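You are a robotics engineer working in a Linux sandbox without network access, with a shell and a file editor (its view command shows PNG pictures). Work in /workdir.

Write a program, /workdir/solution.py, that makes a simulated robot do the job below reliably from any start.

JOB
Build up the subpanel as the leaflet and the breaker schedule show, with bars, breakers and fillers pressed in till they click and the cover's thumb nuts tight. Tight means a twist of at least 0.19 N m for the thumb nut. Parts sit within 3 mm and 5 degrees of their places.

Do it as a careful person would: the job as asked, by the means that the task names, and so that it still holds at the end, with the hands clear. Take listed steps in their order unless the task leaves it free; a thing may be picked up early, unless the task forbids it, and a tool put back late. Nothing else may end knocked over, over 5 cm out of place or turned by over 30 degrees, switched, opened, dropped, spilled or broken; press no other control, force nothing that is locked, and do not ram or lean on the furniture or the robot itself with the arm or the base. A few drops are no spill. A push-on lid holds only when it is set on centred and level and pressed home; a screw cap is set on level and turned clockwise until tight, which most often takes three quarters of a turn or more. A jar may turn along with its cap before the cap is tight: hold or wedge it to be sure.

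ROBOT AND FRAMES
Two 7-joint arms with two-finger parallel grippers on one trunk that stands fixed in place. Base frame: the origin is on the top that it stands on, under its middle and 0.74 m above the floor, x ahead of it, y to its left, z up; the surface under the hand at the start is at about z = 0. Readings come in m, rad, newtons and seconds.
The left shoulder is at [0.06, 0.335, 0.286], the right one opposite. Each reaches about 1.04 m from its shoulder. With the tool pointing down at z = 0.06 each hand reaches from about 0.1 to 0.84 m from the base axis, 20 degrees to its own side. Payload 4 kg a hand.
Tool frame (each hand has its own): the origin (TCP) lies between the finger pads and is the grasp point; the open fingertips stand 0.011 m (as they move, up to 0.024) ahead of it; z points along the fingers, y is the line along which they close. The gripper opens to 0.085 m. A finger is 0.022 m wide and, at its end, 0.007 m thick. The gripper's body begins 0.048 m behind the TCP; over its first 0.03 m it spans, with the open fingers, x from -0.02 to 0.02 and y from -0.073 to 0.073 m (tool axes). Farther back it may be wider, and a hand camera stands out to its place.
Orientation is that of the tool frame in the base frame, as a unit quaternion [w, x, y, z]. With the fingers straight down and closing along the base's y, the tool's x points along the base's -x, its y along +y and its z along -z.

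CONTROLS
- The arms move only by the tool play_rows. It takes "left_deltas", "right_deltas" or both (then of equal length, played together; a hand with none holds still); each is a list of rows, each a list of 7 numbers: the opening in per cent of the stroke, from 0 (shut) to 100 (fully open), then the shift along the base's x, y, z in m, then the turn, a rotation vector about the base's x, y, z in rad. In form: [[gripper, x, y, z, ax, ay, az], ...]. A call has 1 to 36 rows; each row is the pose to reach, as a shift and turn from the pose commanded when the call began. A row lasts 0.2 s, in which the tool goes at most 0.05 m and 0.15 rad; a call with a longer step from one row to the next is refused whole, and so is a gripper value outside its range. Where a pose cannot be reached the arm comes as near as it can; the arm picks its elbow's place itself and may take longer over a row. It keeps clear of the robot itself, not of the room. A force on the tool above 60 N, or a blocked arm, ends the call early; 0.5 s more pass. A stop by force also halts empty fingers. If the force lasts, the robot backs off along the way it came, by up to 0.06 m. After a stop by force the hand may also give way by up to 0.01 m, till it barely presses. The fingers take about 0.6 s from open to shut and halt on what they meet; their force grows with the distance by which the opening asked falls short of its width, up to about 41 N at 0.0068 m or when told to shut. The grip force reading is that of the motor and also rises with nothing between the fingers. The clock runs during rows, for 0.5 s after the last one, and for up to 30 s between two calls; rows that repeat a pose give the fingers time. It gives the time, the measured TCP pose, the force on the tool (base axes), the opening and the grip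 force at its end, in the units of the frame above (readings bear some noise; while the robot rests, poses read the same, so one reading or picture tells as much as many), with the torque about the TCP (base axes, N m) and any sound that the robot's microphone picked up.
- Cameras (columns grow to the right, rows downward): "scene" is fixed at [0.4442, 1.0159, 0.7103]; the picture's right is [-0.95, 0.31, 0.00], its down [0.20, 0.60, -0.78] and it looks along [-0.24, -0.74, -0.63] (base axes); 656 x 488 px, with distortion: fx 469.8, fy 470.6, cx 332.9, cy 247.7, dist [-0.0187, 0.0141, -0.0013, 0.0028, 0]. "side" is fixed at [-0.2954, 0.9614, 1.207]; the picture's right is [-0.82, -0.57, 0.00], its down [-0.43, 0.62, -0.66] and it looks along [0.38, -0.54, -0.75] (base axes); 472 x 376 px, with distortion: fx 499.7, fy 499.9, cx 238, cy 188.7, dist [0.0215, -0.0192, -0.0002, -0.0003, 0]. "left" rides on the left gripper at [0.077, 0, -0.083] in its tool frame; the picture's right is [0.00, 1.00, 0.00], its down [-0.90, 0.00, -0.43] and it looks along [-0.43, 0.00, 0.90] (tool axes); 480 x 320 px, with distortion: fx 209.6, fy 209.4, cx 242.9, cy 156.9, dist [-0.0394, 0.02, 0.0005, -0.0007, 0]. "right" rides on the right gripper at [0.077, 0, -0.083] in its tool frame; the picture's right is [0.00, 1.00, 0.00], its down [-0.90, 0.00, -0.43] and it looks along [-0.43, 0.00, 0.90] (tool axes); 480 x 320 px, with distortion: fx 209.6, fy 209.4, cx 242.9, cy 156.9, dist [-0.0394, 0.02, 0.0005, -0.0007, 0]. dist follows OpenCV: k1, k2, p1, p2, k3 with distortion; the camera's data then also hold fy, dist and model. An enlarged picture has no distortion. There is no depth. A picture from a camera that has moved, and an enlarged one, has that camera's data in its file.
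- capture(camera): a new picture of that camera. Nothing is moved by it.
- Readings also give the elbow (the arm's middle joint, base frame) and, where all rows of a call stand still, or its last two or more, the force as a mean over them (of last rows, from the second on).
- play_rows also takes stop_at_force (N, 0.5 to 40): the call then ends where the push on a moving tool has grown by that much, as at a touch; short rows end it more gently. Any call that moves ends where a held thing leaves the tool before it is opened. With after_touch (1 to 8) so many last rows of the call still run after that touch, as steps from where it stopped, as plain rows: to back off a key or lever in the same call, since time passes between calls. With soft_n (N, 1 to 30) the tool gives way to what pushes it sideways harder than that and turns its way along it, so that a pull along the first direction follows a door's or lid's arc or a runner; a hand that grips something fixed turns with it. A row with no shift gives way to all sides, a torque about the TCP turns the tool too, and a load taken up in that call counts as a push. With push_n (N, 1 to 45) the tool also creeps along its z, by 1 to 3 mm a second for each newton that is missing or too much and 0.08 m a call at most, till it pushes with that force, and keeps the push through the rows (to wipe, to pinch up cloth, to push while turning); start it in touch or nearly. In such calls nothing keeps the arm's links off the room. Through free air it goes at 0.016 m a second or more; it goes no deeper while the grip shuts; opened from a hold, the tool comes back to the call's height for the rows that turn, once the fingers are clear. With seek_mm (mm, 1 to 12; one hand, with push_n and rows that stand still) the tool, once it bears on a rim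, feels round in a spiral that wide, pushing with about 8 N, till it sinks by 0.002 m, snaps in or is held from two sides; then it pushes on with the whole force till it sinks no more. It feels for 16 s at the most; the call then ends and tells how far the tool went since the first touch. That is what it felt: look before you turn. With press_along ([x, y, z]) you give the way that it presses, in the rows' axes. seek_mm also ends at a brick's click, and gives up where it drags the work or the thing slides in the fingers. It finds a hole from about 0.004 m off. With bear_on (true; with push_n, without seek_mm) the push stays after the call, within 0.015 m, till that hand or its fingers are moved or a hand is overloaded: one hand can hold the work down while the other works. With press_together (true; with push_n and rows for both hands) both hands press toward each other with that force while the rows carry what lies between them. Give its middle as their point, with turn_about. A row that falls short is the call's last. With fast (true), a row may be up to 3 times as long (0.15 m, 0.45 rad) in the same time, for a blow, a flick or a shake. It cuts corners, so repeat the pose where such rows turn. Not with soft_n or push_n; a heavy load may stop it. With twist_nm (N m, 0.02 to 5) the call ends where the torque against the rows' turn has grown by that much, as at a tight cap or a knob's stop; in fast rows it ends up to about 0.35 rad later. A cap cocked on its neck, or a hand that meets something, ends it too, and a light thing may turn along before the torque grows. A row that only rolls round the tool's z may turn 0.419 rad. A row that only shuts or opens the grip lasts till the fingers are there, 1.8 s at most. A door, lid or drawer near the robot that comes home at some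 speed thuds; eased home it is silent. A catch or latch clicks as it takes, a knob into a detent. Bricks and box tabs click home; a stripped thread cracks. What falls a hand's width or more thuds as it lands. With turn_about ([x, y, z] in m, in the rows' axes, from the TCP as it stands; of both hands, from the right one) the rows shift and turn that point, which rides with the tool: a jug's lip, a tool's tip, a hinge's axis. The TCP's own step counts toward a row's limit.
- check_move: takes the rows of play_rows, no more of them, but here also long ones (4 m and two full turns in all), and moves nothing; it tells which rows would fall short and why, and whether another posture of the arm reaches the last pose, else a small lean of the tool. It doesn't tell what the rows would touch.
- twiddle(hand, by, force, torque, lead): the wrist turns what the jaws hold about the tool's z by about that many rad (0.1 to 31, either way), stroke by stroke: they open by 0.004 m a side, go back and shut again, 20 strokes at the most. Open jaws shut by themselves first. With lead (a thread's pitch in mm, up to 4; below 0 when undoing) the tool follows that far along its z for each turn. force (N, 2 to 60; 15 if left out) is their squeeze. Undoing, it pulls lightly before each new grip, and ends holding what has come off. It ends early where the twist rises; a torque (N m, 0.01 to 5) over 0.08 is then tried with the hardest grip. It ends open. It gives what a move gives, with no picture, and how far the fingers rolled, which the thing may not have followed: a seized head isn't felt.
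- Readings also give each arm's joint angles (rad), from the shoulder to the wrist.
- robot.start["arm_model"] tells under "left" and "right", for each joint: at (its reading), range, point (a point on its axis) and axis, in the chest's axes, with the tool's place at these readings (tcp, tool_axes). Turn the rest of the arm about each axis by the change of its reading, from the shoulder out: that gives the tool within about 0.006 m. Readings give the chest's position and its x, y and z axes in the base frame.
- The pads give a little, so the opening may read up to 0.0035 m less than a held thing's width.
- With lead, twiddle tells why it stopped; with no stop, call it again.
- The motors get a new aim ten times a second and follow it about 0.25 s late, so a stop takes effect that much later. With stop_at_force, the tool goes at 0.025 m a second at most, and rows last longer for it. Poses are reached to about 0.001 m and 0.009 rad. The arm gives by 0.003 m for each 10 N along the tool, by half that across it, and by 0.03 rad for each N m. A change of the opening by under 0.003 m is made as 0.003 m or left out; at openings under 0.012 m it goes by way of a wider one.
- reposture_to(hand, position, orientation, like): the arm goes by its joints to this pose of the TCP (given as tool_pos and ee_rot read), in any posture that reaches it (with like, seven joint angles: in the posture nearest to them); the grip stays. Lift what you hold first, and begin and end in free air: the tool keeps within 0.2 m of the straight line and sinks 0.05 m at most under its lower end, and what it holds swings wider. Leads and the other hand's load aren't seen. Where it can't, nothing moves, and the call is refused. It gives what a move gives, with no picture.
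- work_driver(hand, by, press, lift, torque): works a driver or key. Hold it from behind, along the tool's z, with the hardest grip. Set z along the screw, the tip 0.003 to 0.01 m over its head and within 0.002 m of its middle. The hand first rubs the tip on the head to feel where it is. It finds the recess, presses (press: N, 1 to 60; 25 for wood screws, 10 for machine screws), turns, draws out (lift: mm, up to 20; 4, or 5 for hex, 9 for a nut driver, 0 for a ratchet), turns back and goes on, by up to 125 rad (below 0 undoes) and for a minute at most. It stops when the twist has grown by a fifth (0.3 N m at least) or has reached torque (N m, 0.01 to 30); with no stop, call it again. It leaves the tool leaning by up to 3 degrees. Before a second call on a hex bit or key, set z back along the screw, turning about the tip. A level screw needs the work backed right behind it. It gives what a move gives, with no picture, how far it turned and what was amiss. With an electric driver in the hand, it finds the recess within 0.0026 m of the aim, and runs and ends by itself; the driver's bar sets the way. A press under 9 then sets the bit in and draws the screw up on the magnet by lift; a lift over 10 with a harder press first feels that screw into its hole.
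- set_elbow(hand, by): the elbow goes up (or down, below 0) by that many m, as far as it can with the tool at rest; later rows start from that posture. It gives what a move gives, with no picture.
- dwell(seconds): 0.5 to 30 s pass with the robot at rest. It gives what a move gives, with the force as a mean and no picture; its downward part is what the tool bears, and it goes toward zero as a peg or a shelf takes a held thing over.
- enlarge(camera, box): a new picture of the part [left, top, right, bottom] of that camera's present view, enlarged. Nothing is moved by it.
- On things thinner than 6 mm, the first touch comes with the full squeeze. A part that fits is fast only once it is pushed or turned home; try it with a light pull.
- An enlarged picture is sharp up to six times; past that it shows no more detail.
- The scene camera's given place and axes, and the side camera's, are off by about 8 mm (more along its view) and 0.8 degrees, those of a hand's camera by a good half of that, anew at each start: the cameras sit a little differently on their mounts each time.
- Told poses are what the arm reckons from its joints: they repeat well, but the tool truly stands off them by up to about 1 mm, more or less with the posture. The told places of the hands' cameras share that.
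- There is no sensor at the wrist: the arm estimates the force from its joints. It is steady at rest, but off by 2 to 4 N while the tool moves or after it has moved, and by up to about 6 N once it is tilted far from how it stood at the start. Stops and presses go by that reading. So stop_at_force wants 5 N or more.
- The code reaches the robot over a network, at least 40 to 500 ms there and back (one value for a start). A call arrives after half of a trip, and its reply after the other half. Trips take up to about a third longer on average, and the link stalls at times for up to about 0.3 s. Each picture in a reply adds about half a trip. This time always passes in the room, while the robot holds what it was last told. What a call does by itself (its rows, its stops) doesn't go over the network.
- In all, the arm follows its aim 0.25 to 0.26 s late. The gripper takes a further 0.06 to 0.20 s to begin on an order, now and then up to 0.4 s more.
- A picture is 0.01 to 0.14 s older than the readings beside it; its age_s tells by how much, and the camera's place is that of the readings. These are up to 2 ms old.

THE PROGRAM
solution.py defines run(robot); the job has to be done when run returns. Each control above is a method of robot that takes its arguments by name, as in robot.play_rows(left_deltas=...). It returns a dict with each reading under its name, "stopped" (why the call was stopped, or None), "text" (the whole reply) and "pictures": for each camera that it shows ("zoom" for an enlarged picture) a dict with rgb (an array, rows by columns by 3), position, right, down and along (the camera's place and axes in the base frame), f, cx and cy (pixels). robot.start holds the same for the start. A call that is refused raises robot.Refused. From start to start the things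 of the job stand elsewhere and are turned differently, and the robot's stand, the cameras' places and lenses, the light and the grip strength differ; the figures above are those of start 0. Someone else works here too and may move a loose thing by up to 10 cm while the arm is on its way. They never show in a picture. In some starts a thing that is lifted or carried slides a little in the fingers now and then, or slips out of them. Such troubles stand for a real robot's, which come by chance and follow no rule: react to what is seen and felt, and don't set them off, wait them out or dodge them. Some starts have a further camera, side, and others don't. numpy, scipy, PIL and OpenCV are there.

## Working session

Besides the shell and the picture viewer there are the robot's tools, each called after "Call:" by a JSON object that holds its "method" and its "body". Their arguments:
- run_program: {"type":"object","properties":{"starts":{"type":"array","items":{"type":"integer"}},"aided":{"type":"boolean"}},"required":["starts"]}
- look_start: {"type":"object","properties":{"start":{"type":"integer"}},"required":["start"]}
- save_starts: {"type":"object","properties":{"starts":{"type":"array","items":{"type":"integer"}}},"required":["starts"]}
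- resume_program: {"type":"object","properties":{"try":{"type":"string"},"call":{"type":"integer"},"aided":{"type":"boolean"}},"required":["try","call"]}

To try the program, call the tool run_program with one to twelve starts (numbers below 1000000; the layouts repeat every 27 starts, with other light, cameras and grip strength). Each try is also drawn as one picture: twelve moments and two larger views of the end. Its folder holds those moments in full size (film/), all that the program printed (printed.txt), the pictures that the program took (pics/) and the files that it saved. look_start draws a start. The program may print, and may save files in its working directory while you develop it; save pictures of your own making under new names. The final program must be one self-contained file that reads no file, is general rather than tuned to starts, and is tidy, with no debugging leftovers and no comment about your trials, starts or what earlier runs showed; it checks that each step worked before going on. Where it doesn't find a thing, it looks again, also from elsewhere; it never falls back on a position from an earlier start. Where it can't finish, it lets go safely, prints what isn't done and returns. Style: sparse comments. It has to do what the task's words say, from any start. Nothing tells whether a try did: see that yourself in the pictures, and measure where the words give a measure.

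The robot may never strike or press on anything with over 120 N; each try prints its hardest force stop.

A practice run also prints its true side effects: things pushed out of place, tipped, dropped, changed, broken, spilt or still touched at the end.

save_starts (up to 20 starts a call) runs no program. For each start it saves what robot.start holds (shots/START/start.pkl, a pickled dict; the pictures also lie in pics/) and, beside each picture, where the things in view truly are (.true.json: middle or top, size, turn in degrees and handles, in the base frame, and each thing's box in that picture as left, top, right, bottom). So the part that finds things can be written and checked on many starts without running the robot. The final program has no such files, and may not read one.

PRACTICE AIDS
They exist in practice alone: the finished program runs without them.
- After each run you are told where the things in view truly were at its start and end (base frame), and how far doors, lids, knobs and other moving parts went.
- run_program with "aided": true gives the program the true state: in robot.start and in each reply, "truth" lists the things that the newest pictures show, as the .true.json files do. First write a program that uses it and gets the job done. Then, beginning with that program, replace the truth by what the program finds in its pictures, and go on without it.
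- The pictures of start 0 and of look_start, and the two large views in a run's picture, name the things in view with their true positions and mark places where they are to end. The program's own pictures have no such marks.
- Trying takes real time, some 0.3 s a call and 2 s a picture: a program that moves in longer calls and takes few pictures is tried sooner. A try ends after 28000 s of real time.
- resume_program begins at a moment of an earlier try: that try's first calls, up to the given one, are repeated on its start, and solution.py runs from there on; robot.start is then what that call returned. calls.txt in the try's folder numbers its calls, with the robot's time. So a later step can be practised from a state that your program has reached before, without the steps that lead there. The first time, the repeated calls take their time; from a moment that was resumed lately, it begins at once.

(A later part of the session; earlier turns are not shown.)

```bash
cd /workdir && cat parts/20_arm.py parts/25_calib.py parts/30_table.py
```

```text
# ---------------------------------------------------------------- arms

STROKE = 0.085
CAMERA_MOUNT = pose(frame(np.array([-0.9027, 0, -0.4303]), np.array([-0.4303, 0, 0.9027])),
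                    (0.0769, 0, -0.0828))
WIDE = (90, 0, 390, 200)
AIM = CAMERA_MOUNT[:3, :3] @ unit(np.array([0, -0.27, 1]))
JOINT_LOW = np.array([-2.1, -0.9, -1, 0.4, -3, -0.9, -2.9])
JOINT_HIGH = np.array([2.1, 1.6, 1, 2.55, 3, 1.98, 2.9])


def tool_axes(yaw, tilt=0.0, toward=0.0):
    """Fingers down with the camera on the side yaw, then leant by tilt with the wrist toward that heading."""
    return turn(tilt * heading(toward + np.pi / 2)) @ frame(heading(yaw - np.pi / 2), -Z)


def viewpoint(target, R, distance):
    return pose(R, target - R @ (CAMERA_MOUNT[:3, 3] + distance * AIM))


class Arm:
    """One arm with its gripper and camera. It is planned for with the elbow straight up."""

    def __init__(self, robot, name, readings):
        self.robot, self.name, self.readings = robot, name, readings
        model = robot.start['arm_model'][name]
        chest = pose(np.array(robot.start['chest axes']).T, robot.start['chest position'])
        joints = apply(chest, np.array(model['point']))
        tcp = apply(chest, np.array(model['tcp']))
        self.shoulder = np.r_[joints[0, :2], joints[1, 2]]
        self.lengths = np.linalg.norm(np.diff([joints[1], joints[3], joints[5], tcp], axis=0), axis=1)
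        self.side = np.sign(self.shoulder[1])
        sense = np.sign(model['axis'][0][2])
        self.senses = np.array([sense, 1, -sense, 1, -sense, 1, -sense])
        lens = robot.start['pictures'][name]
        self.focal, self.middle = lens['f'], np.array([lens['cx'], lens['cy']])
        self.camera_error, self.wood, self.box = np.eye(4), None, None
        self.grip, self.parked, self.load, self.heard = STROKE, False, None, ''

    def read(self, name):
        return np.array(self.readings[f'{self.name}_{name}'], float)

    @property
    def tool(self):
        w, x, y, z = self.read('ee_rot')
        return pose(Rotation.from_quat([x, y, z, w]).as_matrix(), self.read('tool_pos'))

    @property
    def opening(self):
        return float(self.read('grip_width'))

    @property
    def joints(self):
        return self.read('joint angles') * self.senses

    def bend(self, p, z):
        """The first six joints for a TCP at p pointing along z, and the tool's axes with the wrist untwisted."""
        upper, fore, hand = self.lengths
        dx, dy, dz = p - hand * z - self.shoulder
        cosine = (dx * dx + dy * dy + dz * dz - upper ** 2 - fore ** 2) / (2 * upper * fore)
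        elbow = np.arccos(min(1, max(-1, cosine)))
        swing = np.arctan2(dy, dx)
        lift = (np.arctan2(np.hypot(dx, dy), dz)
                - np.arctan2(fore * np.sin(elbow), upper + fore * np.cos(elbow)))
        forearm = turn(swing * Z) @ turn((lift + elbow) * Y)
        u = z @ forearm
        roll, pitch = np.arctan2(u[1], u[0]), np.arccos(min(1, max(-1, u[2])))
        if abs(roll) > 1.9:
            roll, pitch = wrap(roll + np.pi), -pitch
        link = forearm @ turn(roll * Z) @ turn(pitch * Y) @ turn((np.pi - roll) * Z)
        return np.array([swing, lift, 0, elbow, roll, pitch]), link

    def posture(self, T):
        angles, link = self.bend(T[:3, 3], T[:3, 2])
        x = T[:3, 0] @ link
        return np.r_[angles, wrap(np.arctan2(x[1], x[0]) - angles[4])]

    def slack(self, T):
        """The least distance of a joint from its working range's end; below 0 is out of reach."""
        angles = self.posture(T)
        return min((angles - JOINT_LOW).min(), ((JOINT_HIGH - angles) * (1, 1, 1, 3, 1, 1, 1)).min())

    def arc(self, stops):
        """Poses through the stops that swing about the shoulder and keep the last joint in range."""
        wrists = np.array([T[:3, 3] - self.lengths[2] * T[:3, 2] - self.shoulder for T in stops])
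        swings, radii = np.arctan2(wrists[:, 1], wrists[:, 0]), np.hypot(wrists[:, 0], wrists[:, 1])
        nodes = np.c_[swings, radii, [T[2, 3] for T in stops], [T[:3, 2] for T in stops]]
        ahead = max(wrists[:, 0].max(), 0.3)
        first, last = (self.posture(T)[[4, 6]].sum() for T in (stops[0], stops[-1]))
        twist = self.joints[[4, 6]].sum()
        first = twist + wrap(first - twist)
        lengths = np.linalg.norm(np.diff(nodes, axis=0) * (0.5, 1, 1, 0.4, 0.4, 0.4), axis=1) + 1e-4
        marks = np.r_[0, np.cumsum(lengths)] / lengths.sum()
        path = []
        for t in np.linspace(0, 1, int(max(lengths.sum() / 0.025, abs(last - first) / 0.2)) + 2)[1:]:
            swing, radius, height, *z = (np.interp(t, marks, column) for column in nodes.T)
            z = unit(np.array(z))
            p = self.shoulder + min(radius, ahead / max(np.cos(swing), 0.01)) * heading(swing) + self.lengths[2] * z
            p[2] = height
            path.append(pose(self.bend(p, z)[1] @ turn((first + t * (last - first)) * Z), p))
        return path

    def call(self, control, **options):
        reply = getattr(self.robot, control)(**options)
        self.readings.update((key, value) for key, value in reply.items() if key.startswith(('left_', 'right_')))
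        self.heard += str(reply.get('heard') or '')
        return reply

    def rows(self, poses):
        tool, last, rows = self.tool, np.zeros(3), []
        for T in poses:
            step = step_between(tool, T)
            if np.linalg.norm(step[3:] - last) > np.pi:
                step[3:] -= 2 * np.pi * unit(step[3:])
            last = step[3:]
            rows.append([100 * self.grip / STROKE, *map(float, step)])
        return rows

    def spaced(self, path, pace):
        """The way from the present pose through path, cut into steps that fit a row."""
        limits = np.array([pace, min(0.14, pace * 4)])
        nodes = [self.tool] + list(path)
        steps = [step_between(A, B) for A, B in zip(nodes, nodes[1:])]
        costs = [max(1e-6, (np.linalg.norm(step.reshape(2, 3), axis=1) / limits).max()) for step in steps]
        marks = np.r_[0, np.cumsum(costs)]
        poses = []
        for mark in np.linspace(0, marks[-1], int(marks[-1]) + 2)[1:]:
            k = min(np.searchsorted(marks, mark) - 1, len(steps) - 1)
            poses.append(nudged(nodes[k], steps[k] * (mark - marks[k]) / costs[k], nodes[k][:3, 3]))
        return poses

    def can_follow(self, path):
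        poses = self.spaced(path, 0.045)
        poses = poses[::-1][::len(poses) // 36 + 1][::-1]
        try:
            reply = self.robot.check_move(**{f'{self.name}_deltas': self.rows(poses)})
        except self.robot.Refused:
            return False
        return 'fall short' not in reply['text']

    def follow(self, path, pace=0.04, rest=0, **options):
        """Plays the path, and gives the last reply; a stop ends it early."""
        self.parked = False
        poses = self.spaced(path, pace)
        poses += poses[-1:] * rest
        for first in range(0, len(poses), 36):
            reply = self.call('play_rows', **{f'{self.name}_deltas': self.rows(poses[first:first + 36])}, **options)
            if reply['stopped']:
                break
        return reply

    def set_grip(self, opening):
        self.grip = min(STROKE, max(0.0, opening))
        return self.call('play_rows', **{f'{self.name}_deltas': [[100 * self.grip / STROKE] + [0.0] * 6] * 2})

    def is_at(self, T, within=0.004):
        step = step_between(self.tool, T)
        return np.linalg.norm(step[:3]) < within and np.linalg.norm(step[3:]) < 8 * within

    def is_twisted(self):
        return (np.abs(wrap(self.joints - self.posture(self.tool))) > (1, 1, 1, 1, 2.2, 1.2, 4)).any()

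    def reposture(self, T):
        x, y, z, w = Rotation.from_matrix(T[:3, :3]).as_quat()
        try:
            self.call('reposture_to', hand=self.name, position=T[:3, 3].tolist(), orientation=[w, x, y, z],
                      like=(self.posture(T) * self.senses).tolist())
        except self.robot.Refused:
            pass

    def picture(self, box=WIDE):
        zoom = self.robot.enlarge(camera=self.name, box=[int(round(v)) for v in box])['pictures']['zoom']
        return View(zoom, self)

    def close_up(self, shape, T, margin):
        local = apply(inverse(self.tool @ CAMERA_MOUNT @ self.camera_error) @ T, shape.corners)
        uv = self.middle + self.focal * local[:, :2] / np.maximum(local[:, 2:], 0.02)
        uv = np.clip(uv, 0, (480, 320))
        size = np.ptp(uv, axis=0) + 2 * margin * self.focal / max(0.05, local[:, 2].mean())
        half = np.clip(max(size[0], 1.5 * size[1]), 96, 480) * np.array([1 / 2, 1 / 3])
        middle = np.clip((uv.min(0) + uv.max(0)) / 2, half, (480, 320) - half)
        return self.picture(np.r_[middle - half, middle + half])


def is_aloft(T):
    """Whether the open hand is clear of all that can stand on the table, unseen."""
    points = apply(T, hand_shape(85).corners)
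    x, y, z = points.T
    by_robot = np.hypot(x[:, None] - (0, 0.06, 0.06), y[:, None] - (0, 0.335, -0.335)).min()
    return z.min() > 0.14 and (x < np.where(z > 0.3, 0.58, 0.52)).all() and by_robot > 0.11


def calibration_poses(arm, box):
    target = apply(box, BOX.centre)
    leans = [(0, 0)] + list(itertools.product(np.array([18, 32, 46]) * DEG, np.arange(0, 360, 30) * DEG))
    options = [viewpoint(target, tool_axes(yaw * DEG, *lean), distance)
               for lean in leans for yaw in range(0, 360, 30) for distance in (0.31, 0.4)]
    options = [T for T in options if arm.slack(T) > 0.2 and is_aloft(T)]
    chosen = options[:1]
    while options and len(chosen) < 6:
        chosen.append(max(options, key=lambda T: min(
            3 * np.linalg.norm(T[:3, 2] - C[:3, 2]) + np.linalg.norm(T[:3, 0] - C[:3, 0]) for C in chosen)))
    return sorted(chosen, key=lambda T: arm.posture(T)[6])


def calibrate(arm, views, box):
    """Sets the error of the arm's camera mount from views of the box, and gives the box's pose."""
    spread = (0.01, 0.01, 0.01, 0.02, 0.02, 0.02)
    for reach in (0.022, 0.006):
        sightings = []
        for view in views:
            found = search_fit(BOX, box, view, spread, reach)
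            if found.support > 0.5:
                noise = np.linalg.inv(found.information) + np.diag(np.repeat([0.4 * MM, 0.07 * DEG], 3) ** 2)
                sightings.append((view.told, inverse(view.camera) @ found.pose,
                                  np.linalg.cholesky(np.linalg.inv(noise)).T))

        def unpack(x, box=box):
            return pose(turn(x[3:6]), x[:3]), nudged(box, x[6:], box[:3, 3])

        def misfit(x):
            error, place = unpack(x)
            terms = [weight @ step_between(place, told @ error @ seen) for told, seen, weight in sightings]
            return np.concatenate(terms + [x[:6] / np.repeat([0.01, 0.02], 3), x[6:] / spread,
                                           place[:2, 2] / 0.002])

        arm.camera_error, box = unpack(least_squares(misfit, np.zeros(12), x_scale=0.001, loss='soft_l1').x)
    return box
# ---------------------------------------------------------------- the table

class Table:
    """What stands on the table: the box with what is built into it, loose parts and other things."""

    def __init__(self, arms):
        self.box, self.built, self.parts, self.field = None, BOX, [], None
        self.strange, self.clutter = np.ones(TABLE.shape, bool), np.zeros(TABLE.shape, np.float32)
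        self.posts = [(arm.shoulder, 0.056, 0.36) for arm in arms] + [((0, 0), 0.056, 2)]

    def things(self, without=()):
        loose = [(part.shape, part.pose) for part in self.parts if part not in without]
        return [(self.built, self.box)] * (self.box is not None) + loose

    def map_clutter(self, views):
        """Heights for whatever is neither wood nor a known thing; cards at the back rise toward the wall."""
        bare, odd = np.zeros((2, 2, *TABLE.shape), bool)
        seen = np.zeros(TABLE.shape, bool)
        for view in views:
            mask = (view.foreground > 0.5).astype(np.float32)
            known = view.silhouette(self.things(), 5)
            mask[known & (mask > 0)] = 0.5
            for level, height in enumerate((0.01, 0.025)):
                values = view.on_plane(mask, TABLE, height, np.nan)
                bare[level] |= values < 0.25
                odd[level] |= values > 0.75
                seen |= np.isfinite(values)
        own = TABLE.paint(np.zeros(TABLE.shape), [apply(T, shape.corners) for shape, T in self.things()], 1)
        self.strange = np.where(seen, (odd & ~bare).any(0), self.strange) & (cv2.dilate(own, disc(5)) == 0)
        clutter = cv2.morphologyEx(self.strange.astype(np.uint8), cv2.MORPH_OPEN, disc(1))
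        clutter = cv2.morphologyEx(clutter, cv2.MORPH_CLOSE, disc(9))
        clutter = cv2.morphologyEx(clutter, cv2.MORPH_OPEN, disc(4))
        x = TABLE.low[0] + CELL * np.arange(TABLE.shape[0])[:, None]
        front = np.maximum.accumulate(np.where(clutter, -1, x), 0)
        heights = np.where(front > 0.45, np.clip(1.9 * (x - front), 0.01, 0.28), 0.04) * clutter
        wall = np.maximum(maximum_filter1d(front[-1], 250), 0.66)
        self.clutter = np.where(x > wall, 2, heights).astype(np.float32)

    def heights(self, without=(), box=True):
        solids = [apply(T, solid) for shape, T in self.things(without)[not box:] for solid in shape.solids]
        for place, radius, height in self.posts:
            solids.append(drum(radius, 0, height, *place[:2], sides=16))
        lifted = np.zeros_like(self.clutter)
        for solid in sorted(solids, key=lambda solid: solid[:, 2].max()):
            TABLE.paint(lifted, [solid], solid[:, 2].max() + 3 * MM)
        return cv2.dilate(np.maximum(self.clutter, lifted), disc(2))

    def admits(self, shape, T):
        """Whether the shape at T keeps clear of the box and of what is in it."""
        local = inverse(self.box) @ T
        points = apply(local, shape.points)
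        near = apply(inverse(local), self.built.points[self.built.points[:, 2] > 0.03])
        near = near[np.abs(near[:, :2]).max(1) < 0.06]
        return not (self.built.contains(points[points[:, 2] < 0.09]).any() or shape.contains(near).any())

    def spots(self, heights):
        """Places among the job's things, each with the radius of bare wood around it."""
        room = CELL * cv2.distanceTransform((heights == 0).astype(np.uint8), cv2.DIST_L2, 5)
        field = cv2.dilate(TABLE.paint(np.zeros(TABLE.shape, np.uint8), [self.field], 1), disc(10))
        cells = 12 * np.argwhere(((room > 0.015) & (field > 0))[::12, ::12])
        return np.array([np.r_[TABLE.point(*cell)[:2], room[tuple(cell)]] for cell in cells]).reshape(-1, 3)


def clearance(heights, shape, T):
    points = apply(T, shape.points)
    return (points[:, 2] - heights[TABLE.cells(points)]).min()
```

```bash
cd /workdir && cat parts/40_plan.py parts/45_steps.py parts/50_hands.py parts/60_work.py
```

```text
# ---------------------------------------------------------------- planning

Grasp = namedtuple('Grasp', 'tool width')
Move = namedtuple('Move', 'arm grasp goal')
SLACK, PLAY, HOVER = 0.1, 0.009, 0.1
AROUND = [heading(angle * DEG) for angle in range(0, 180, 30)]

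# Closing axis, width and middle (mm) of the ways to hold a part for moving it.
PINCHES = {'single': [(Y, 76, (0, 0, 28)), (X, 24.8, (0, 0, 30)), (Z, 45, (0, 31, 22.5)), (Z, 45, (0, -31, 22.5))],
           'double': [(Y, 76, (0, 0, 28)), (X, 50.2, (0, 0, 30)), (Z, 45, (0, 31, 22.5)), (Z, 45, (0, -31, 22.5))],
           'bar': [(Z, 24, (0, y, 12)) for y in (0, -24, 24)] + [(X, 14, (0, 0, 9))],
           'entry': [(Y, 13.2, (0, 0, 19)), (X, 38, (0, 0, 19))],
           'filler': [(Y, 30, (0, 0, 19)), (X, 8, (0, 0, 19)), (Y, 47.6, (0, 0, 7))],
           'nut': [(closing, 25.6, (0, 0, 9)) for closing in AROUND],
           'cover': []}

# Closing axes, width, fingertip places (mm) and leans (degrees) of the ways to hold a part for seating it.
SEAT_HOLDS = {'single': ([Y], 40, [(0, 0, 45.5)], (0, 12, 24, 36)),
              'double': ([Y], 40, [(0, 0, 45.5)], (0, 12, 24, 36)),
              'bar': ([X], 8, [(0, 24, 16.4), (0, -24, 16.4)], (0, 10, 20)),
              'entry': ([Y], 13.2, [(0, 0, 14)], (0, 12, 24)),
              'filler': ([Y], 30, [(0, 0, 8.8)], (0, 12, 24, 36)),
              'cover': ([X, Y], 24, [(0, 0, 7)], (0, 12, 24)),
              'nut': (AROUND, 25.6, [(0, 0, 5)], (0, 18))}
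# The same for pressing on its top with the fingers shut.
PRESSES = {'bar': ([Y], 0, [(0, 0, 24)], (0, 12, 24)), 'filler': ([X, Y], 0, [(0, 0, 22.7)], (0, 12, 24, 36))}


def grasp_at(closing, approach, tip, width):
    return Grasp(pose(frame(closing, approach), tip - tip_reach(width) * approach), width)


def grasps_from_above(closings, width, tips, leans):
    for closing, tip, lean, s in itertools.product(closings, tips, {*leans, *(-lean for lean in leans)}, (1, -1)):
        lean *= DEG
        yield grasp_at(s * closing, turn(lean * closing) @ -Z, (tip + 11 * abs(np.sin(lean)) * Z) * MM, width * MM)


def loose_grasps(kind, T):
    """Holds of a part as it lies, with the fingers leaning about their closing axis."""
    up = T[2, :3]
    for closing, width, middle in PINCHES[kind]:
        if abs(closing @ up) < 0.2:
            for lean, s in itertools.product(np.array([0, 20, -20, 35, -35, 45, -45, 55, -55]) * DEG, (1, -1)):
                approach = turn(lean * closing) @ unit(closing * (closing @ up) - up)
                tip = np.array(middle) * MM + 0.006 * approach
                tip += up * max(0, 0.003 + 0.011 * abs(np.sin(lean)) - apply(T, tip)[2])
                yield grasp_at(s * closing, approach, tip, width * MM)


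def hand_on(width, play=PLAY):
    return hand_shape(round(min(STROKE, width + play) / MM))


def best_of(options):
    """The option that begins with the greatest ease."""
    return max(options, key=lambda option: option[0], default=None)


def ranked(options):
    return sorted((option for option in options if option[0] > 0), key=lambda option: -option[0])


class Planner:
    """Finds the next move that brings a part toward its seat, as if the parts in without were gone."""

    def __init__(self, cell, part, seat, without=()):
        self.table, self.arms, self.barred = cell.table, cell.arms, cell.barred
        self.kind, self.seat, self.meetings = part.kind, cell.table.box @ seat, {}
        self.heights, self.around = (self.table.heights([part, *without], box) for box in (True, False))
        self.seatings = self.ways_in(SEAT_HOLDS[self.kind])

    def ways_in(self, holds):
        """The handiest Moves that end with the part in its seat; a hand leans only where it has to."""
        angles = {'cover': [0], 'nut': range(0, 360, 30)}.get(self.kind, [0, 180])
        goals = [self.seat @ pose(turn(angle * DEG * Z)) for angle in angles]
        ways = []
        for arm, grasp in itertools.product(self.arms, grasps_from_above(*holds)):
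            for ease, goal in ranked((self.ease(arm, goal, grasp, self.around), goal) for goal in goals):
                if self.table.admits(hand_on(grasp.width), goal @ grasp.tool):
                    straightness = grasp.tool[2, 2] ** (40 if self.kind == 'nut' else 6)
                    ways.append((min(ease, 0.5) * straightness, Move(arm, grasp, goal)))
                    break
        return [way for way in ways if way[0] > 0.7 * best_of(ways)[0]]

    def ease(self, arm, T, grasp, heights=None):
        """Above 0 where the arm can come down to this hold of the part at T; the more the better."""
        tool, heights = T @ grasp.tool, self.heights if heights is None else heights
        slack = arm.slack(tool) if tool[2, 2] < -0.55 else 0
        if slack > SLACK:
            slack = min(slack, arm.slack(shifted(tool, HOVER * Z)) + 0.05)
        if slack <= SLACK or clearance(heights, hand_on(grasp.width), tool) < MM:
            return 0
        if any(arm is other and np.abs(step_between(tool, pose) * (5, 5, 5, 1, 1, 1)).max() < 0.15
               for other, pose in self.barred):
            return 0
        return min(slack, 0.45) + 0.2 * (clearance(heights, hand_on(grasp.width, 0.024), tool) > 0)

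    def direct(self, T):
        """The best way from T straight into the seat, with its ease."""
        options = ranked((self.ease(move.arm, T, move.grasp), ease, move) for ease, move in self.seatings
                         if T[2, 2] > 0.97)
        best = max(options, key=lambda option: option[0] + 4 * option[1], default=None)
        return best and best[::2]

    def holds(self, T):
        return ranked((self.ease(arm, T, grasp), arm, grasp)
                      for arm, grasp in itertools.product(self.arms, loose_grasps(self.kind, T)))

    @cached_property
    def spots(self):
        return self.table.spots(self.heights)

    def landings(self, arm, grasp, up, near):
        """Poses on the table with up upward at which the arm can let go of the part, the handiest first."""
        if -grasp.tool[:3, 2] @ up < 0.55:
            return
        flat = apply(resting(self.kind, up), SHAPES[self.kind].corners)
        spots = self.spots[self.spots[:, 2] > np.hypot(flat[:, 0], flat[:, 1]).max() + 0.002]
        reach = np.linalg.norm(spots[:, :2] - arm.shoulder[:2], axis=1)
        costs = (0.3 * np.linalg.norm(spots[:, :2] - near[:2], axis=1) + np.maximum(np.abs(reach - 0.42), 0.1)
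                 - 2 * np.minimum(spots[:, 2], 0.07))
        chosen = []
        for spot in spots[np.argsort(costs)]:
            if len(chosen) < 30 and all(np.linalg.norm(spot[:2] - other) > 0.05 for other in chosen):
                chosen.append(spot[:2])
                poses = [resting(self.kind, up, spot, yaw * DEG) for yaw in range(0, 360, 30)]
                yield from ranked((self.ease(arm, T, grasp), T) for T in poses)

    def set_upright(self, arm, grasp, near, tries=90):
        """Where to stand the held part so that it can go into its seat from there."""
        options = []
        for ease, T in itertools.islice(self.landings(arm, grasp, Z, near), tries):
            onward = self.direct(T)
            if onward:
                options.append((min(ease, onward[0]), T))
                if options[-1][0] > 0.5:
                    break
        return best_of(options)

    def by_table(self, T, tries=8):
        options = []
        for ease, arm, grasp in [hold for hold in self.holds(T) if -hold[2].tool[2, 2] > 0.55][:tries]:
            landing = self.set_upright(arm, grasp, self.table.box[:3, 3], 12 * tries)
            if landing:
                options.append((min(ease, landing[0]) + 0.3 * min(-grasp.tool[2, 2], -(T @ grasp.tool)[2, 2]),
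                                Move(arm, grasp, landing[1])))
                if options[-1][0] > 0.7:
                    break
        return best_of(options)

    def meeting(self, arm, grasp):
        """Where a bar held on its side is passed to the other hand: (ease, its pose, the other's hold)."""
        key = arm, (grasp.tool.round(3) + 0).tobytes()
        if key not in self.meetings:
            other, end = self.arms[arm is self.arms[0]], np.sign(grasp.tool[1, 3])
            theirs = next(hold for hold in grasps_from_above(*SEAT_HOLDS['bar'][:3], [0])
                          if hold.tool[1, 3] * end < 0 > hold.tool[1, 0] * end)
            options = []
            for x, y, yaw in itertools.product((0.24, 0.3, 0.36), np.linspace(-0.15, 0.15, 7), range(0, 360, 15)):
                T = shifted(resting('bar', unit(Z - np.sign(grasp.tool[0, 2]) * X), (x, y), yaw * DEG), 0.13 * Z)
                if (T @ grasp.tool)[1, 2] * arm.side < -0.45:
                    slack = min(arm.slack(T @ grasp.tool), other.slack(T @ theirs.tool))
                    over_box = (np.abs(apply(inverse(self.table.box), T[:3, 3])[:2]) < (0.17, 0.15)).all()
                    options.append((min(slack, 0.45) - 0.1 * over_box - 0.1 * abs(y), T, theirs))
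            self.meetings[key] = best_of(options)
        return self.meetings[key]

    def by_hand(self, T):
        """A bar is taken by one end, with the camera and any lean toward that end, and passed on."""
        options = []
        for ease, arm, grasp in self.holds(T) if self.kind == 'bar' else []:
            camera, _, approach, place = grasp.tool[1]
            if abs(grasp.tool[0, 2]) > 0.8 and camera * place > 0.01 and approach * place < 1e-4:
                meeting = self.meeting(arm, grasp)[0]
                if meeting > SLACK:
                    options.append((min(ease, meeting + 0.2) - 0.2 * abs(approach), Move(arm, grasp, None)))
        return best_of(options)

    def onward(self, T, tries=8):
        for action, way in (('seat', self.direct), ('pass', self.by_hand),
                            ('set down', lambda T: self.by_table(T, tries))):
            option = way(T)
            if option:
                return action, option[1]

    def set_aside(self, T, suits):
        """A Move that lays the part elsewhere, as it lies now, at a pose that suits."""
        for _, arm, grasp in self.holds(T)[:8]:
            for ease, goal in itertools.islice(self.landings(arm, grasp, T[2, :3], self.table.box[:3, 3]), 0, 150, 3):
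                if ease > 0.3 and suits(goal):
                    return 'set down', Move(arm, grasp, goal)

    def next_move(self, T):
        """What to do with the part at T, and the Move; None where there is no way."""
        if self.seatings:
            return self.onward(T) or self.set_aside(T, lambda goal: self.onward(goal, 2))
def slot(number):
    return (number - 2.5) * PITCH


# The leaflet's steps with the schedule: each part and its place (mm) in the box. The box's x runs
# along the rows from the left, its y toward the notches at the back.
STEPS = [('cable entry', (-NOTCH, 103.45, 27)), ('cable entry', (NOTCH, 103.45, 27)),
         ('neutral bar', (-HOLDER, 0, 3)), ('ground bar', (HOLDER, 0, 3)),
         ('60 A breaker', (slot(0.5), ROW, 15)), ('15 A breaker', (slot(2), ROW, 15)),
         ('20 A breaker', (slot(3), ROW, 15)), ('10 A breaker', (slot(4), ROW, 15)),
         ('20 A breaker', (slot(1), -ROW, 15)), ('30 A breaker', (slot(2.5), -ROW, 15)),
         ('15 A breaker', (slot(4), -ROW, 15)), ('20 A breaker', (slot(5), -ROW, 15)),
         ('cover', (0, 0, RIM)),
         ('filler', (slot(5), ROW, 57.5)), ('filler', (slot(0), -ROW, 57.5)),
         ('thumb nut', (-STUD, 0, 64)), ('thumb nut', (STUD, 0, 64))]
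# ---------------------------------------------------------------- moving about and looking

class Cell:
    """Both arms at the table."""

    def __init__(self, robot):
        readings = dict(robot.start)
        self.arms = [Arm(robot, name, readings) for name in ('left', 'right')]
        self.table = Table(self.arms)
        self.needed = Counter(name for name, _ in STEPS)
        self.barred = []

    def other(self, arm):
        return self.arms[arm is self.arms[0]]

    def move(self, arm, path, pace=0.045, **options):
        reply = arm.follow(path, pace, **options)
        self.check_load(arm)
        return reply

    def check_load(self, arm):
        if arm.load and arm.opening < arm.load.width - 0.0045:
            load, arm.load = arm.load, None
            raise Trouble(f'the {load.part.name} slipped out of the fingers', apply(arm.tool @ load.pose, np.zeros(3)))

    def lowest_gap(self, arm, path, heights):
        hand = hand_shape(round(arm.grip / MM) if arm.load is None else round(arm.load.width / MM))
        bodies = [(hand, np.eye(4))] + ([(arm.load.part.shape, arm.load.pose)] if arm.load else [])
        return min(clearance(heights, shape, T @ place) for T in path for shape, place in bodies)

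    def route(self, arm, goal):
        """Up, across above all that stands in the way, and down to goal."""
        start, heights = arm.tool, cv2.dilate(self.table.heights(), disc(4))
        swing = np.mean([arm.posture(T)[0] for T in (start, goal)])
        for detour, rise in itertools.product((None, 0.4, 0.3), np.arange(0, 0.21, 0.03)):
            level = min(start[2, 3], goal[2, 3]) + rise
            stops = [shifted(T, max(0, level - T[2, 3]) * Z) for T in (start, goal)]
            if detour:
                stops.insert(1, pose(tool_axes(swing + np.pi), arm.shoulder * (1, 1, 0) + detour * heading(swing)
                                     + max(level, 0.2) * Z))
            across = arm.arc(stops)
            if self.lowest_gap(arm, stops[:1] + across, heights) > 0.012:
                return stops[:1] + across + [goal]
        stops = [shifted(T, max(0, 0.25 - T[2, 3]) * Z) for T in (start, goal)]
        return stops[:1] + arm.arc(stops) + [goal]

    def travel(self, arm, goal, alone=True):
        if alone:
            self.park(self.other(arm))
        path = self.route(arm, goal)
        if arm.is_twisted():
            self.move(arm, [shifted(arm.tool, max(0, 0.24 - arm.tool[2, 3]) * Z)])
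            arm.reposture(shifted(goal, max(0, 0.24 - goal[2, 3]) * Z))
            path = [goal]
        self.move(arm, path)
        if arm.is_twisted() or not arm.is_at(goal):
            self.move(arm, [shifted(arm.tool, max(0, 0.24 - arm.tool[2, 3]) * Z)])
            arm.reposture(shifted(goal, max(0, 0.24 - goal[2, 3]) * Z))
            self.move(arm, [goal])
        return arm.is_at(goal)

    def park(self, arm):
        if not arm.parked:
            place = arm.shoulder * (1, 1, 0) + 0.36 * heading(arm.side * 80 * DEG) + 0.3 * Z
            poses = [pose(tool_axes(yaw * DEG), place) for yaw in range(0, 360, 30)]
            roll = np.clip(arm.posture(arm.tool)[6], -1.5, 1.5)
            self.travel(arm, min(poses, key=lambda T: abs(arm.posture(T)[6] - roll)), alone=False)
            arm.parked = True

    def look(self, arm, target, yaw, distance=0.42):
        """A wide view of target with the camera on the side yaw, or None where the arm cannot take one."""
        for tilt in np.arange(0, 45, 8) * DEG:
            poses = [viewpoint(target, tool_axes(yaw, tilt, toward * DEG), distance) for toward in range(0, 360, 30)]
            poses = [T for T in poses if arm.slack(T) > 0.2 and np.hypot(*(T[:3, 3] - arm.shoulder)[:2]) > 0.24]
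            for T in sorted(poses, key=lambda T: -arm.slack(T)):
                if is_aloft(T):
                    return arm.picture() if self.travel(arm, T) else None

    def survey(self, twist=0.0):
        """Views of the whole table, each arm its own side up to the table's end."""
        views = []
        for arm, ys in zip(self.arms, (np.arange(0, 0.7, 0.2), np.arange(-0.2, -1.1, -0.2))):
            arm.grip, own, covered = STROKE, [], []
            for y in ys:
                own.append(self.look(arm, np.array([0.11, y, 0]), twist - arm.side * 90 * DEG))
                covered.append(y)
                if own[-1]:
                    arm.wood = wood_tone(own[-1:]) if arm.wood is None else arm.wood
                    beyond = np.array([(x, y + arm.side * 0.1, 0) for x in np.linspace(0, 0.3, 30)])
                    if sample(own[-1].foreground, own[-1].project(beyond)).mean() > 0.95:
                        break
            own += [self.look(arm, np.array([0.46, y, 0]), twist + arm.side * 90 * DEG) for y in covered[::-1]]
            own = [view for view in own if view]
            arm.wood = wood_tone(own)
            views += own
        return views

    def get_bearings(self):
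        for arm in self.arms:
            x, _, z = arm.tool[:3, 3]
            arm.follow([shifted(arm.tool, (min(0, 0.43 - x), 0, 0.33 - z))])
        views = self.survey()
        found = find_box(views)
        if found is None or found.support < 0.5:
            views += self.survey(45 * DEG)
            found = find_box(views)
        if found is None or found.support < 0.5:
            raise Trouble('the box was not found')
        self.table.box = found.pose
        for arm in self.arms[::-1]:
            shots = [arm.picture() for T in calibration_poses(arm, found.pose) if self.travel(arm, T)]
            arm.box = calibrate(arm, shots, found.pose)
        self.table.box = min(self.arms, key=lambda arm: np.linalg.norm(arm.shoulder - arm.box[:3, 3])).box
        self.table.parts = find_parts(views, USUAL_RESTS, TABLE, self.table.things(), self.needed)
        self.table.field = np.vstack([apply(T, shape.corners) for shape, T in self.table.things()])
        self.table.map_clutter(views)
# ---------------------------------------------------------------- handling parts

Load = namedtuple('Load', 'part pose width opening')
HOVER = 0.1
GRIPPED = (0.0006, 0.0006, 0.0006, 0.002, 0.005, 0.002)
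SLID = (0.004, 0.0006, 0.004, 0.002, 0.06, 0.002)


class Work(Cell):
    """Picking parts up, setting them down, passing them on and seating them."""

    def reach(self, arm, goal, alone=True):
        if not self.travel(arm, goal, alone):
            self.barred.append((arm, shifted(goal, -HOVER * Z)))
            raise Trouble('a pose was out of reach')

    def feel(self, arm, path, force=10, pace=0.005):
        """Follows the path slowly; tells whether it got to the end without touching."""
        return not self.move(arm, path, pace, stop_at_force=force)['stopped']

    def rise(self, arm, by=HOVER):
        self.move(arm, [shifted(arm.tool, by * Z)], 0.025)

    def sight(self, arm, part):
        view = arm.close_up(part.shape, part.pose, 0.015)
        seen = confirm(part.kind, part.pose, [view], self.table.things(part))
        if seen.score < LIKELY:
            raise Trouble(f'the {part.name} is not where it was', part.centre)
        part.pose = seen.pose

    def close(self, arm, part, grasp):
        held = inverse(arm.tool) @ part.pose
        arm.set_grip(0)
        if not -0.0045 < arm.opening - grasp.width < 0.002:
            arm.set_grip(grasp.opening)
            return False
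        arm.load = Load(part, held, grasp.width, grasp.opening)
        return True

    def let_go(self, arm):
        load, arm.load = arm.load, None
        load.part.pose = arm.tool @ load.pose
        arm.set_grip(load.opening)

    def pick(self, arm, part, grasp):
        arm.grip = grasp.opening
        self.reach(arm, shifted(part.pose @ grasp.tool, HOVER * Z))
        self.sight(arm, part)
        tool = part.pose @ grasp.tool
        above = apply(part.pose, part.shape.corners)[:, 2].max() - tool[2, 3] + 0.035
        self.move(arm, [shifted(tool, HOVER * Z), shifted(tool, above * Z)], 0.02)
        if not (self.feel(arm, [tool]) and self.close(arm, part, grasp)):
            self.rise(arm)
            raise Trouble(f'the fingers missed the {part.name}', part.centre)
        self.table.parts.remove(part)
        self.rise(arm)

    def look_at_load(self, arm):
        """Finds how the part sits in the fingers now."""
        load = arm.load
        T = arm.tool @ load.pose
        view = arm.close_up(load.part.shape, T, 0.012)
        axes = arm.tool[:3, :3]
        found = fit(load.part.shape, T, [view], GRIPPED, 0.002, axes)
        slid = search_fit(load.part.shape, T, view, SLID, 0.008, axes)
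        if slid.support > found.support + 0.12:
            found = slid
        arm.load = load._replace(pose=inverse(arm.tool) @ found.pose)
        return found

    def set_down(self, arm, goal):
        part = arm.load.part
        self.reach(arm, shifted(goal @ inverse(arm.load.pose), HOVER * Z))
        self.look_at_load(arm)
        tool = goal @ inverse(arm.load.pose)
        self.move(arm, [shifted(tool, HOVER * Z), shifted(tool, 0.03 * Z)], 0.02)
        self.feel(arm, [shifted(tool, 0.003 * Z)])
        self.feel(arm, [shifted(tool, -0.5 * MM * Z)], pace=0.002)
        self.let_go(arm)
        part.pose = goal
        self.table.parts.append(part)
        self.rise(arm)

    def hand_over(self, giver, meeting, grasp):
        taker, part = self.other(giver), giver.load.part
        self.reach(giver, meeting @ inverse(giver.load.pose))
        self.look_at_load(giver)
        part.pose = giver.tool @ giver.load.pose
        taker.grip = grasp.opening
        back = pose(p=-0.08 * Z)
        self.reach(taker, part.pose @ grasp.tool @ back, alone=False)
        view = taker.close_up(part.shape, part.pose, 0.012)
        blockers = [(finger_shape(round(giver.opening / MM)), giver.tool)]
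        part.pose = search_fit(part.shape, part.pose, view, (0.002,) * 3 + (0.01,) * 3, 0.008, blockers=blockers).pose
        tool = part.pose @ grasp.tool
        self.move(taker, [tool @ back, tool @ pose(p=-0.025 * Z)], 0.02)
        if not (self.feel(taker, [tool]) and self.close(taker, part, grasp)):
            self.move(taker, [tool @ back], 0.02)
            raise Trouble(f'the other hand missed the {part.name}')
        self.let_go(giver)
        self.move(giver, [giver.tool @ back], 0.02)
        self.park(giver)

    def look_at_box(self, arm):
        blockers = [(arm.load.part.shape, arm.tool @ arm.load.pose)] if arm.load else []
        view = arm.picture((40, 0, 440, 267))
        found = fit(self.table.built, arm.box, [view], (0.003, 0.003, 0.001, 0.002, 0.002, 0.005), 0.004, blockers=blockers)
        arm.box = found.pose
        return found

    def seat(self, arm, goal):
        """Lowers the held part into its seat and presses it home; goal is that pose in the box."""
        part = arm.load.part
        rise = max(0.1 - goal[2, 3], 0.045)
        self.reach(arm, shifted(arm.box @ goal @ inverse(arm.load.pose), rise * Z))
        self.look_at_load(arm)
        if part.kind != 'cover':
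            self.look_at_box(arm)
        tool = arm.box @ goal @ inverse(arm.load.pose)
        aside = arm.box[:3, 0] * MM * (part.kind in BREAKERS)
        self.move(arm, [shifted(tool, rise * Z + aside)], 0.02, rest=1)
        self.feel(arm, [shifted(tool, 0.009 * Z + aside), shifted(tool, 0.007 * Z)])
        self.feel(arm, [tool], pace=0.002)
        if part.kind not in ('cover', 'nut'):
            self.move(arm, [arm.tool], rest=8, push_n=35, press_along=[0, 0, -1])
        self.target = tool
        if part.kind == 'nut':
            arm.load = None
            arm.call('twiddle', hand=arm.name, by=30, lead=1.0, torque=0.3)
            arm.grip = 0.04
        else:
            self.let_go(arm)
        self.table.built = self.table.built.joined(part.shape, goal)
        self.rise(arm)

    def install(self, name, place):
        seat = pose(p=np.array(place) * MM)
        part = min((part for part in self.table.parts if part.name == name),
                   key=lambda part: np.linalg.norm(part.centre - self.table.box[:3, 3]))
        for _ in range(5):
            planner = Planner(self.table, self.arms, part, self.table.box @ seat, self.barred)
            action, (arm, grasp, goal) = planner.next_move(part.pose)
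            if action == 'seat' and part.kind == 'cover':
                self.reach(arm, shifted(goal @ grasp.tool, 0.045 * Z))
                self.look_at_box(arm)
            self.pick(arm, part, grasp)
            if action == 'pass':
                _, meeting, grasp = planner.meeting(arm, grasp)
                self.hand_over(arm, meeting, grasp)
                arm = self.other(arm)
                goal = next((move.goal for _, move in planner.seatings
                             if move.arm is arm and np.allclose(move.grasp.tool, grasp.tool)), None)
                action = 'set down' if goal is None else 'seat'
                if goal is None:
                    goal = planner.set_upright(arm, grasp, self.table.box[:3, 3])[1]
            if action == 'seat':
                return self.seat(arm, inverse(self.table.box) @ goal)
            self.set_down(arm, goal)
```

```bash
cd /workdir && cat mk.sh src/dev_head.py src/e6.py src/t4.py src/t5.py src/t7.py src/offline.py src/sf.py; ls runs; df -h /workdir; free -m
```

```text
#!/bin/bash
cd /workdir; for f in parts/*.py; do cat $f; echo; echo; done > solution.py; for f in "$@"; do cat $f >> solution.py; done; python3 -m py_compile solution.py; date


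import pickle, time as _time, os as _os, sys as _sys, traceback as _tb
np.set_printoptions(precision=2, suppress=True, linewidth=200)
class Recorder:
    def __init__(s, robot, first=0):
        s._r=robot; s.start=robot.start; s.Refused=robot.Refused; s.log=[]; s.truth=robot.start.get('truth'); s.t_robot=0; s.n=first; s.trace=open('trace.txt','w',buffering=1)
        if not first: pickle.dump(robot.start,open('start.pkl','wb'))
    def note(s,*a): print('   ',*a,file=s.trace)
    def __getattr__(s,name):
        if name.startswith('_'): raise AttributeError(name)
        def f(**k):
            t=_time.time(); fr=_sys._getframe(1); stack=[]
            while fr and len(stack)<8:
                if fr.f_code.co_name not in ('call','follow','move','picture','wrapped','run','<module>','<listcomp>') and 'solution' in fr.f_code.co_filename: stack.append(fr.f_code.co_name)
                fr=fr.f_back
            try: r=getattr(s._r,name)(**k)
            except s.Refused as e:
                s.log.append((name,k,str(e))); print(s.n,name,'REFUSED',e,file=s.trace); raise
            s.t_robot+=_time.time()-t; s.n+=1
            if r.get('truth'): s.truth=r['truth']
            d=dict(r); d['pictures']={c:{a:b for a,b in p.items() if a!='rgb'} for c,p in r.get('pictures',{}).items()}; d['dt']=_time.time()-t; d['n']=s.n
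            s.log.append((name,k,d))
            h=k.get('hand') or k.get('camera') or ('left' if 'left_deltas' in k else 'right')
            line=f"{s.n} {r.get('time_s',0):.0f}s {name[:4]} {h[0]} {'<'.join(stack[:3])}"
            if h+'_tool_pos' in r and name!='enlarge':
                line+=f" p{(np.array(r[h+'_tool_pos'])*1000).round(1)} F{np.array(r[h+'_wrist_force']).round(0)} w{r[h+'_grip_width']*1000:.1f}"
            extra={a:b for a,b in r.items() if not a.startswith(('left_','right_','chest')) and a not in ('time_s','text','pictures','truth') and 'joints allow' not in a and b}
            print(line,extra or '',file=s.trace); return r
        return f
    def dump(s): pickle.dump(s.log,open('log.pkl','wb'))
_View=View
_os.makedirs('views',exist_ok=True)
class View(_View):
    def __init__(s,z,a):
        _View.__init__(s,z,a); s.d=dict(z,hand=a.name,tool=a.tool,opening=a.opening,call=a.robot.n,error=a.camera_error,wood=a.wood)
        pickle.dump(s.d,open(f'views/{a.robot.n}.pkl','wb')); s.n=a.robot.n; s.d=None
def save_state(c,tag):
    robot=c.arms[0].robot
    st=dict(n=robot.n,readings={k:v for k,v in c.arms[0].readings.items() if k.startswith(('left_','right_'))},
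        arms=[{k:v for k,v in vars(a).items() if k not in('robot','readings','load')} for a in c.arms],
        table={k:v for k,v in vars(c.table).items() if k not in('parts','built')},parts=[(p.kind,p.name,p.pose,p.score) for p in c.table.parts],
        built=vars(c.table.built),rest={k:v for k,v in vars(c).items() if k in ('needed','done')})
    st['table']['clutter']=st['table']['clutter'].astype(np.float16)
    import gzip
    pickle.dump(st,gzip.open(f'state_{tag}.pkl','wb',1)); robot.note('STATE',tag,'at call',robot.n)
def load_state(cls,robot,path):
    import gzip
    st=pickle.load(gzip.open(path,'rb')); c=cls.__new__(cls); c.arms=[]; c.barred=[]
    robot=Recorder(robot,st['n']) if robot is not None else None
    for d in st['arms']:
        a=Arm.__new__(Arm); vars(a).update(d); a.robot=robot; a.readings=st['readings']; a.load=None; c.arms.append(a)
    c.table=Table.__new__(Table); vars(c.table).update(st['table']); c.table.clutter=c.table.clutter.astype(np.float32)
    c.table.parts=[Part(*p) for p in st['parts']]; c.table.built=Shape.__new__(Shape); vars(c.table.built).update(st['built']); vars(c).update(st['rest'])
    return c,robot
def spy(cls,name,after):
    f=getattr(cls,name)
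    def wrapped(s,*a,**k):
        before=dict(load=[x.load for x in s.arms],box=[x.box for x in s.arms],poses=[x.pose for x in a if isinstance(x,Part)])
        r=f(s,*a,**k); after(s,a,r,before); return r
    setattr(cls,name,wrapped)
def dpose(A,B,R=np.eye(3)):
    s=step_between(A,B); return np.r_[s[:3]@R*1000,np.degrees(s[3:]@R)].round(1)
FITS=[]
def _rec(robot,shape,T,prior=None):
    FITS.append((robot.n,shape,T,prior,robot.truth)); pickle.dump(FITS,open('fits.pkl','wb'))
def _load(s,a,r,b):
    arm=a[0]; i=s.arms.index(arm); arm.robot.note('load moved',dpose(b['load'][i].pose,arm.load.pose),'support %.2f'%r.support); _rec(arm.robot,arm.load.part.kind,arm.tool@arm.load.pose,arm.tool@b['load'][i].pose)
def _box(s,a,r,b):
    arm=a[0]; i=s.arms.index(arm); arm.robot.note('box moved',dpose(b['box'][i],arm.box),'support %.2f'%r.support); _rec(arm.robot,'box',r.pose,b['box'][i])
def _sight(s,a,r,b):
    a[0].robot.note('sight',a[1].name,dpose(b['poses'][0],a[1].pose)); _rec(a[0].robot,a[1].kind,a[1].pose,b['poses'][0])
spy(Work,'look_at_load',_load); spy(Work,'look_at_box',_box); spy(Work,'sight',_sight)
def run(robot):
    t=_time.time()
    if RESUME: c,robot=load_state(Work,robot,RESUME[0]); first=RESUME[1]
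    else:
        robot=Recorder(robot); c=Work(robot); c.get_bearings(); first=0
    try:
        for k in range(first,LAST):
            save_state(c,k); robot.note('STEP',k,STEPS[k][0])
            c.install(*STEPS[k]); robot.note('target',c.target[:3,3]*1000)
        save_state(c,LAST)
    finally: robot.dump(); print('real',round(_time.time()-t),round(robot.t_robot))
# offline planner test on state_0.pkl files or survey dirs
exec(open('/workdir/src/offline.py').read())
import os,gzip
class C: pass
def cell_of(d):
    c=C(); c.barred=[]
    if os.path.exists(d+'/state_0.pkl'):
        st=pickle.load(gzip.open(d+'/state_0.pkl')); c.arms=[]
        for x in st['arms']:
            a=Arm.__new__(Arm); vars(a).update(x); a.readings=st['readings']; a.load=None; c.arms.append(a)
        c.table=Table.__new__(Table); vars(c.table).update(st['table']); c.table.clutter=c.table.clutter.astype(np.float32); c.table.parts=[Part(*p) for p in st['parts']]; c.table.built=BOX
    else:
        V,fa,st=load_run(d); c.arms=[Arm(Fake(st),n,st) for n in('left','right')]
        tb=c.table=Table(c.arms); tb.box=fa['right'].box; tb.parts=[Part(*a) for a in pickle.load(open(d+'/parts.pkl','rb'))]
        tb.field=np.vstack([apply(T,s.corners) for s,T in tb.things()]); tb.map_clutter(V)
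    c.__class__=Work
    return c
def dry(c,stop=None):
    tb=c.table; out=[]
    for k,(name,p) in enumerate(STEPS):
        if k==stop: break
        seat=pose(p=np.array(p)*MM); txt=name[:2]+':'
        for _ in range(5):
            try: part,P,act,mv=c.choose(name,seat)
            except Trouble as e: txt+='FAIL'; part=next((q for q in tb.parts if q.name==name),None); break
            txt+=('*' if part.name!=name else '')+mv.arm.name[0].upper()+{'seat':'s','pass':'p','set down':'d','drag':'g'}[act]
            if act=='pass':
                e,T,g=P.meeting(mv.arm,mv.grasp); act,mv=P.after_pass(c.other(mv.arm),g); txt+=act[2].replace('t','d').replace('a','s')
            if act=='seat':
                lean=round(np.degrees(np.arccos(-mv.grasp.tool[2,2]))); txt+=str(lean or ''); break
            part.pose=mv.goal
        else: txt+='LOOP'
        if part in tb.parts: tb.parts.remove(part)
        tb.built=tb.built.joined(SHAPES[KINDS[name]],seat); out.append(txt)
    return out
if __name__=='__main__':
    for d in sys.argv[1:]:
        c=cell_of(d); t=time.time(); out=dry(c)
        print(d.split('start')[-1],(c.table.box[:2,3]*100).round(),'%ds'%(time.time()-t),*out)
exec(open('/workdir/src/offline.py').read())
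def world(d):
    V,fa,st=load_run(d); arms=[Arm(Fake(st),n,st) for n in('left','right')]
    tb=Table(arms); tb.box=fa['right'].box
    tb.parts=[Part(*a) for a in pickle.load(open(d+'/parts.pkl','rb'))]
    tb.field=np.vstack([apply(T,s.corners) for s,T in tb.things()]); tb.map_clutter(V); return tb,arms,V
def hm(tb): return cv2.applyColorMap((np.sqrt(tb.heights().clip(0,0.3)/0.3)*255).astype(np.uint8),cv2.COLORMAP_JET)
exec(open('/workdir/src/offline.py').read())
import os,re
def truth(n):
    T={}
    for f in glob.glob(f'/workdir/shots/{n%27}/pics/*.true.json'):
        for t in json.load(open(f))['things']: T[tuple(t['centre'])]=t
    return list(T.values())
if __name__=='__main__':
  for d in sys.argv[1:]:
    if not os.path.exists(d+'/out.pkl'): continue
    V,fa,st=load_run(d); arms=[Arm(Fake(st),n,st) for n in('left','right')]
    tb=Table(arms); tb.box=fa['right'].box
    P=find_parts(V,USUAL_RESTS,TABLE,tb.things(),Counter(n for n,_ in STEPS))
    pickle.dump([(p.kind,p.name,p.pose,p.score) for p in P],open(d+'/parts.pkl','wb'))
    errs=[];miss=[]
    for t in truth(int(re.findall(r'\d+',d)[-1])):
        if t['name'] not in KIND: continue
        e=min([np.linalg.norm(p.centre[:2]-t['centre'][:2]) for p in P if p.kind==KIND[t['name']]]+[9])
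        errs.append(e)
        if e>0.006: miss.append((t['name'],t['centre'],round(e,3)))
    print(d,len(P),'maxerr',round(max(e for e in errs if e<0.006)*1000,1),miss,[(p.name,round(p.score,2)) for p in P if p.score<1.35])
import pickle,sys,glob,json,time
sys.path.insert(0,'/workdir/tools')
from mont import mont
for f in sorted(glob.glob('/workdir/parts/*.py')): exec(compile(open(f).read(),f,'exec'))
np.set_printoptions(precision=2,suppress=True,linewidth=170)
class Fake:
    class Refused(Exception): pass
    def __init__(s,start): s.start=start
class FakeArm:
    def __init__(s,name): s.name=name; s.camera_error=np.eye(4)
def load_views(d,arms=None,name='views.pkl'):
    arms=arms or {n:FakeArm(n) for n in('left','right')}; V=[]
    for p in pickle.load(open(f'{d}/{name}','rb')):
        a=arms[p['hand']]; a.tool,a.opening=p['tool'],p['opening']; v=View(p,a); v.rgb=p['rgb']; v.d=p; V.append(v)
    for a in arms.values():
        if not hasattr(a,'wood'): a.wood=wood_tone([v for v in V if v.arm is a][:18])
    return V,arms
def draw(v,items,scale=2,gamma=0.7):
    im=cv2.resize((255*(v.rgb[...,::-1]/255.)**gamma).astype(np.uint8),None,fx=scale,fy=scale,interpolation=cv2.INTER_CUBIC)
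    for it in items:
        sh,T=it[:2]; k,o=v.open_edges(sh,T,it[2] if len(it)>2 else ())
        for u in v.project(apply(T,sh.points[k])):
            q=np.round((u+.5)*scale-.5).astype(int); im[q[1]:q[1]+1+(scale>2),q[0]:q[0]+1+(scale>2)]=(255,0,255)
    return im
def yaw_of(T): return np.degrees(np.arctan2(-T[0,1],T[1,1]))
KIND={'cable entry':'entry','subpanel cover':'cover','double breaker':'double','single breaker':'single','neutral bar':'bar','ground bar':'bar','filler plate':'filler','thumb nut':'nut'}
def load_run(d):
    V,arms=load_views(d); out=pickle.load(open(d+'/out.pkl','rb'))
    for n,a in arms.items(): a.camera_error,a.box=out[n]
    return V,arms,pickle.load(open(d+'/start.pkl','rb'))
# show fits: sf.py rundir call [call...]
exec(open('/workdir/src/offline.py').read())
def lv(d,n):
    p=pickle.load(open(f'{d}/views/{n}.pkl','rb')); a=FakeArm(p['hand']); a.tool,a.opening,a.camera_error,a.wood=p['tool'],p['opening'],p['error'],p['wood']
    v=View(p,a); v.rgb=p['rgb']; return v
if __name__=='__main__':
    d=sys.argv[1]; F=pickle.load(open(d+'/fits.pkl','rb')); ims=[]
    for n in map(int,sys.argv[2:]):
        v=lv(d,n); im=draw(v,[(BOX if k=='box' else SHAPES[k],T) for m,k,T,*_ in F if m==n],2 if len(sys.argv)<7 else 1)
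        cv2.putText(im,str(n),(5,20),0,0.6,(0,255,0),2); ims.append(im)
    mont(ims,2 if len(ims)<5 else 3,'/workdir/v/a.png',0.7 if 1<len(ims)<5 else 1)
003_start0
004_start0
005_start0
006_start0
007_start0
008_start3
009_start0
009_start24
009_start5
010_start0
010_start1
010_start2
010_start3
010_start4
010_start5
011_start0
011_start3
012_start1
012_start10
012_start11
012_start12
012_start13
012_start2
012_start4
012_start5
012_start6
012_start7
012_start8
012_start9
013_start0
014_start0
015_start0
016_start0
017_start0
018_start10
Filesystem      Size  Used Avail Use% Mounted on
/dev/vda        252G  2.3G   79G   3% /
               total        used        free      shared  buff/cache   available
Mem:            3984         245        3840          13          45        3739
Swap:              0           0           0
```

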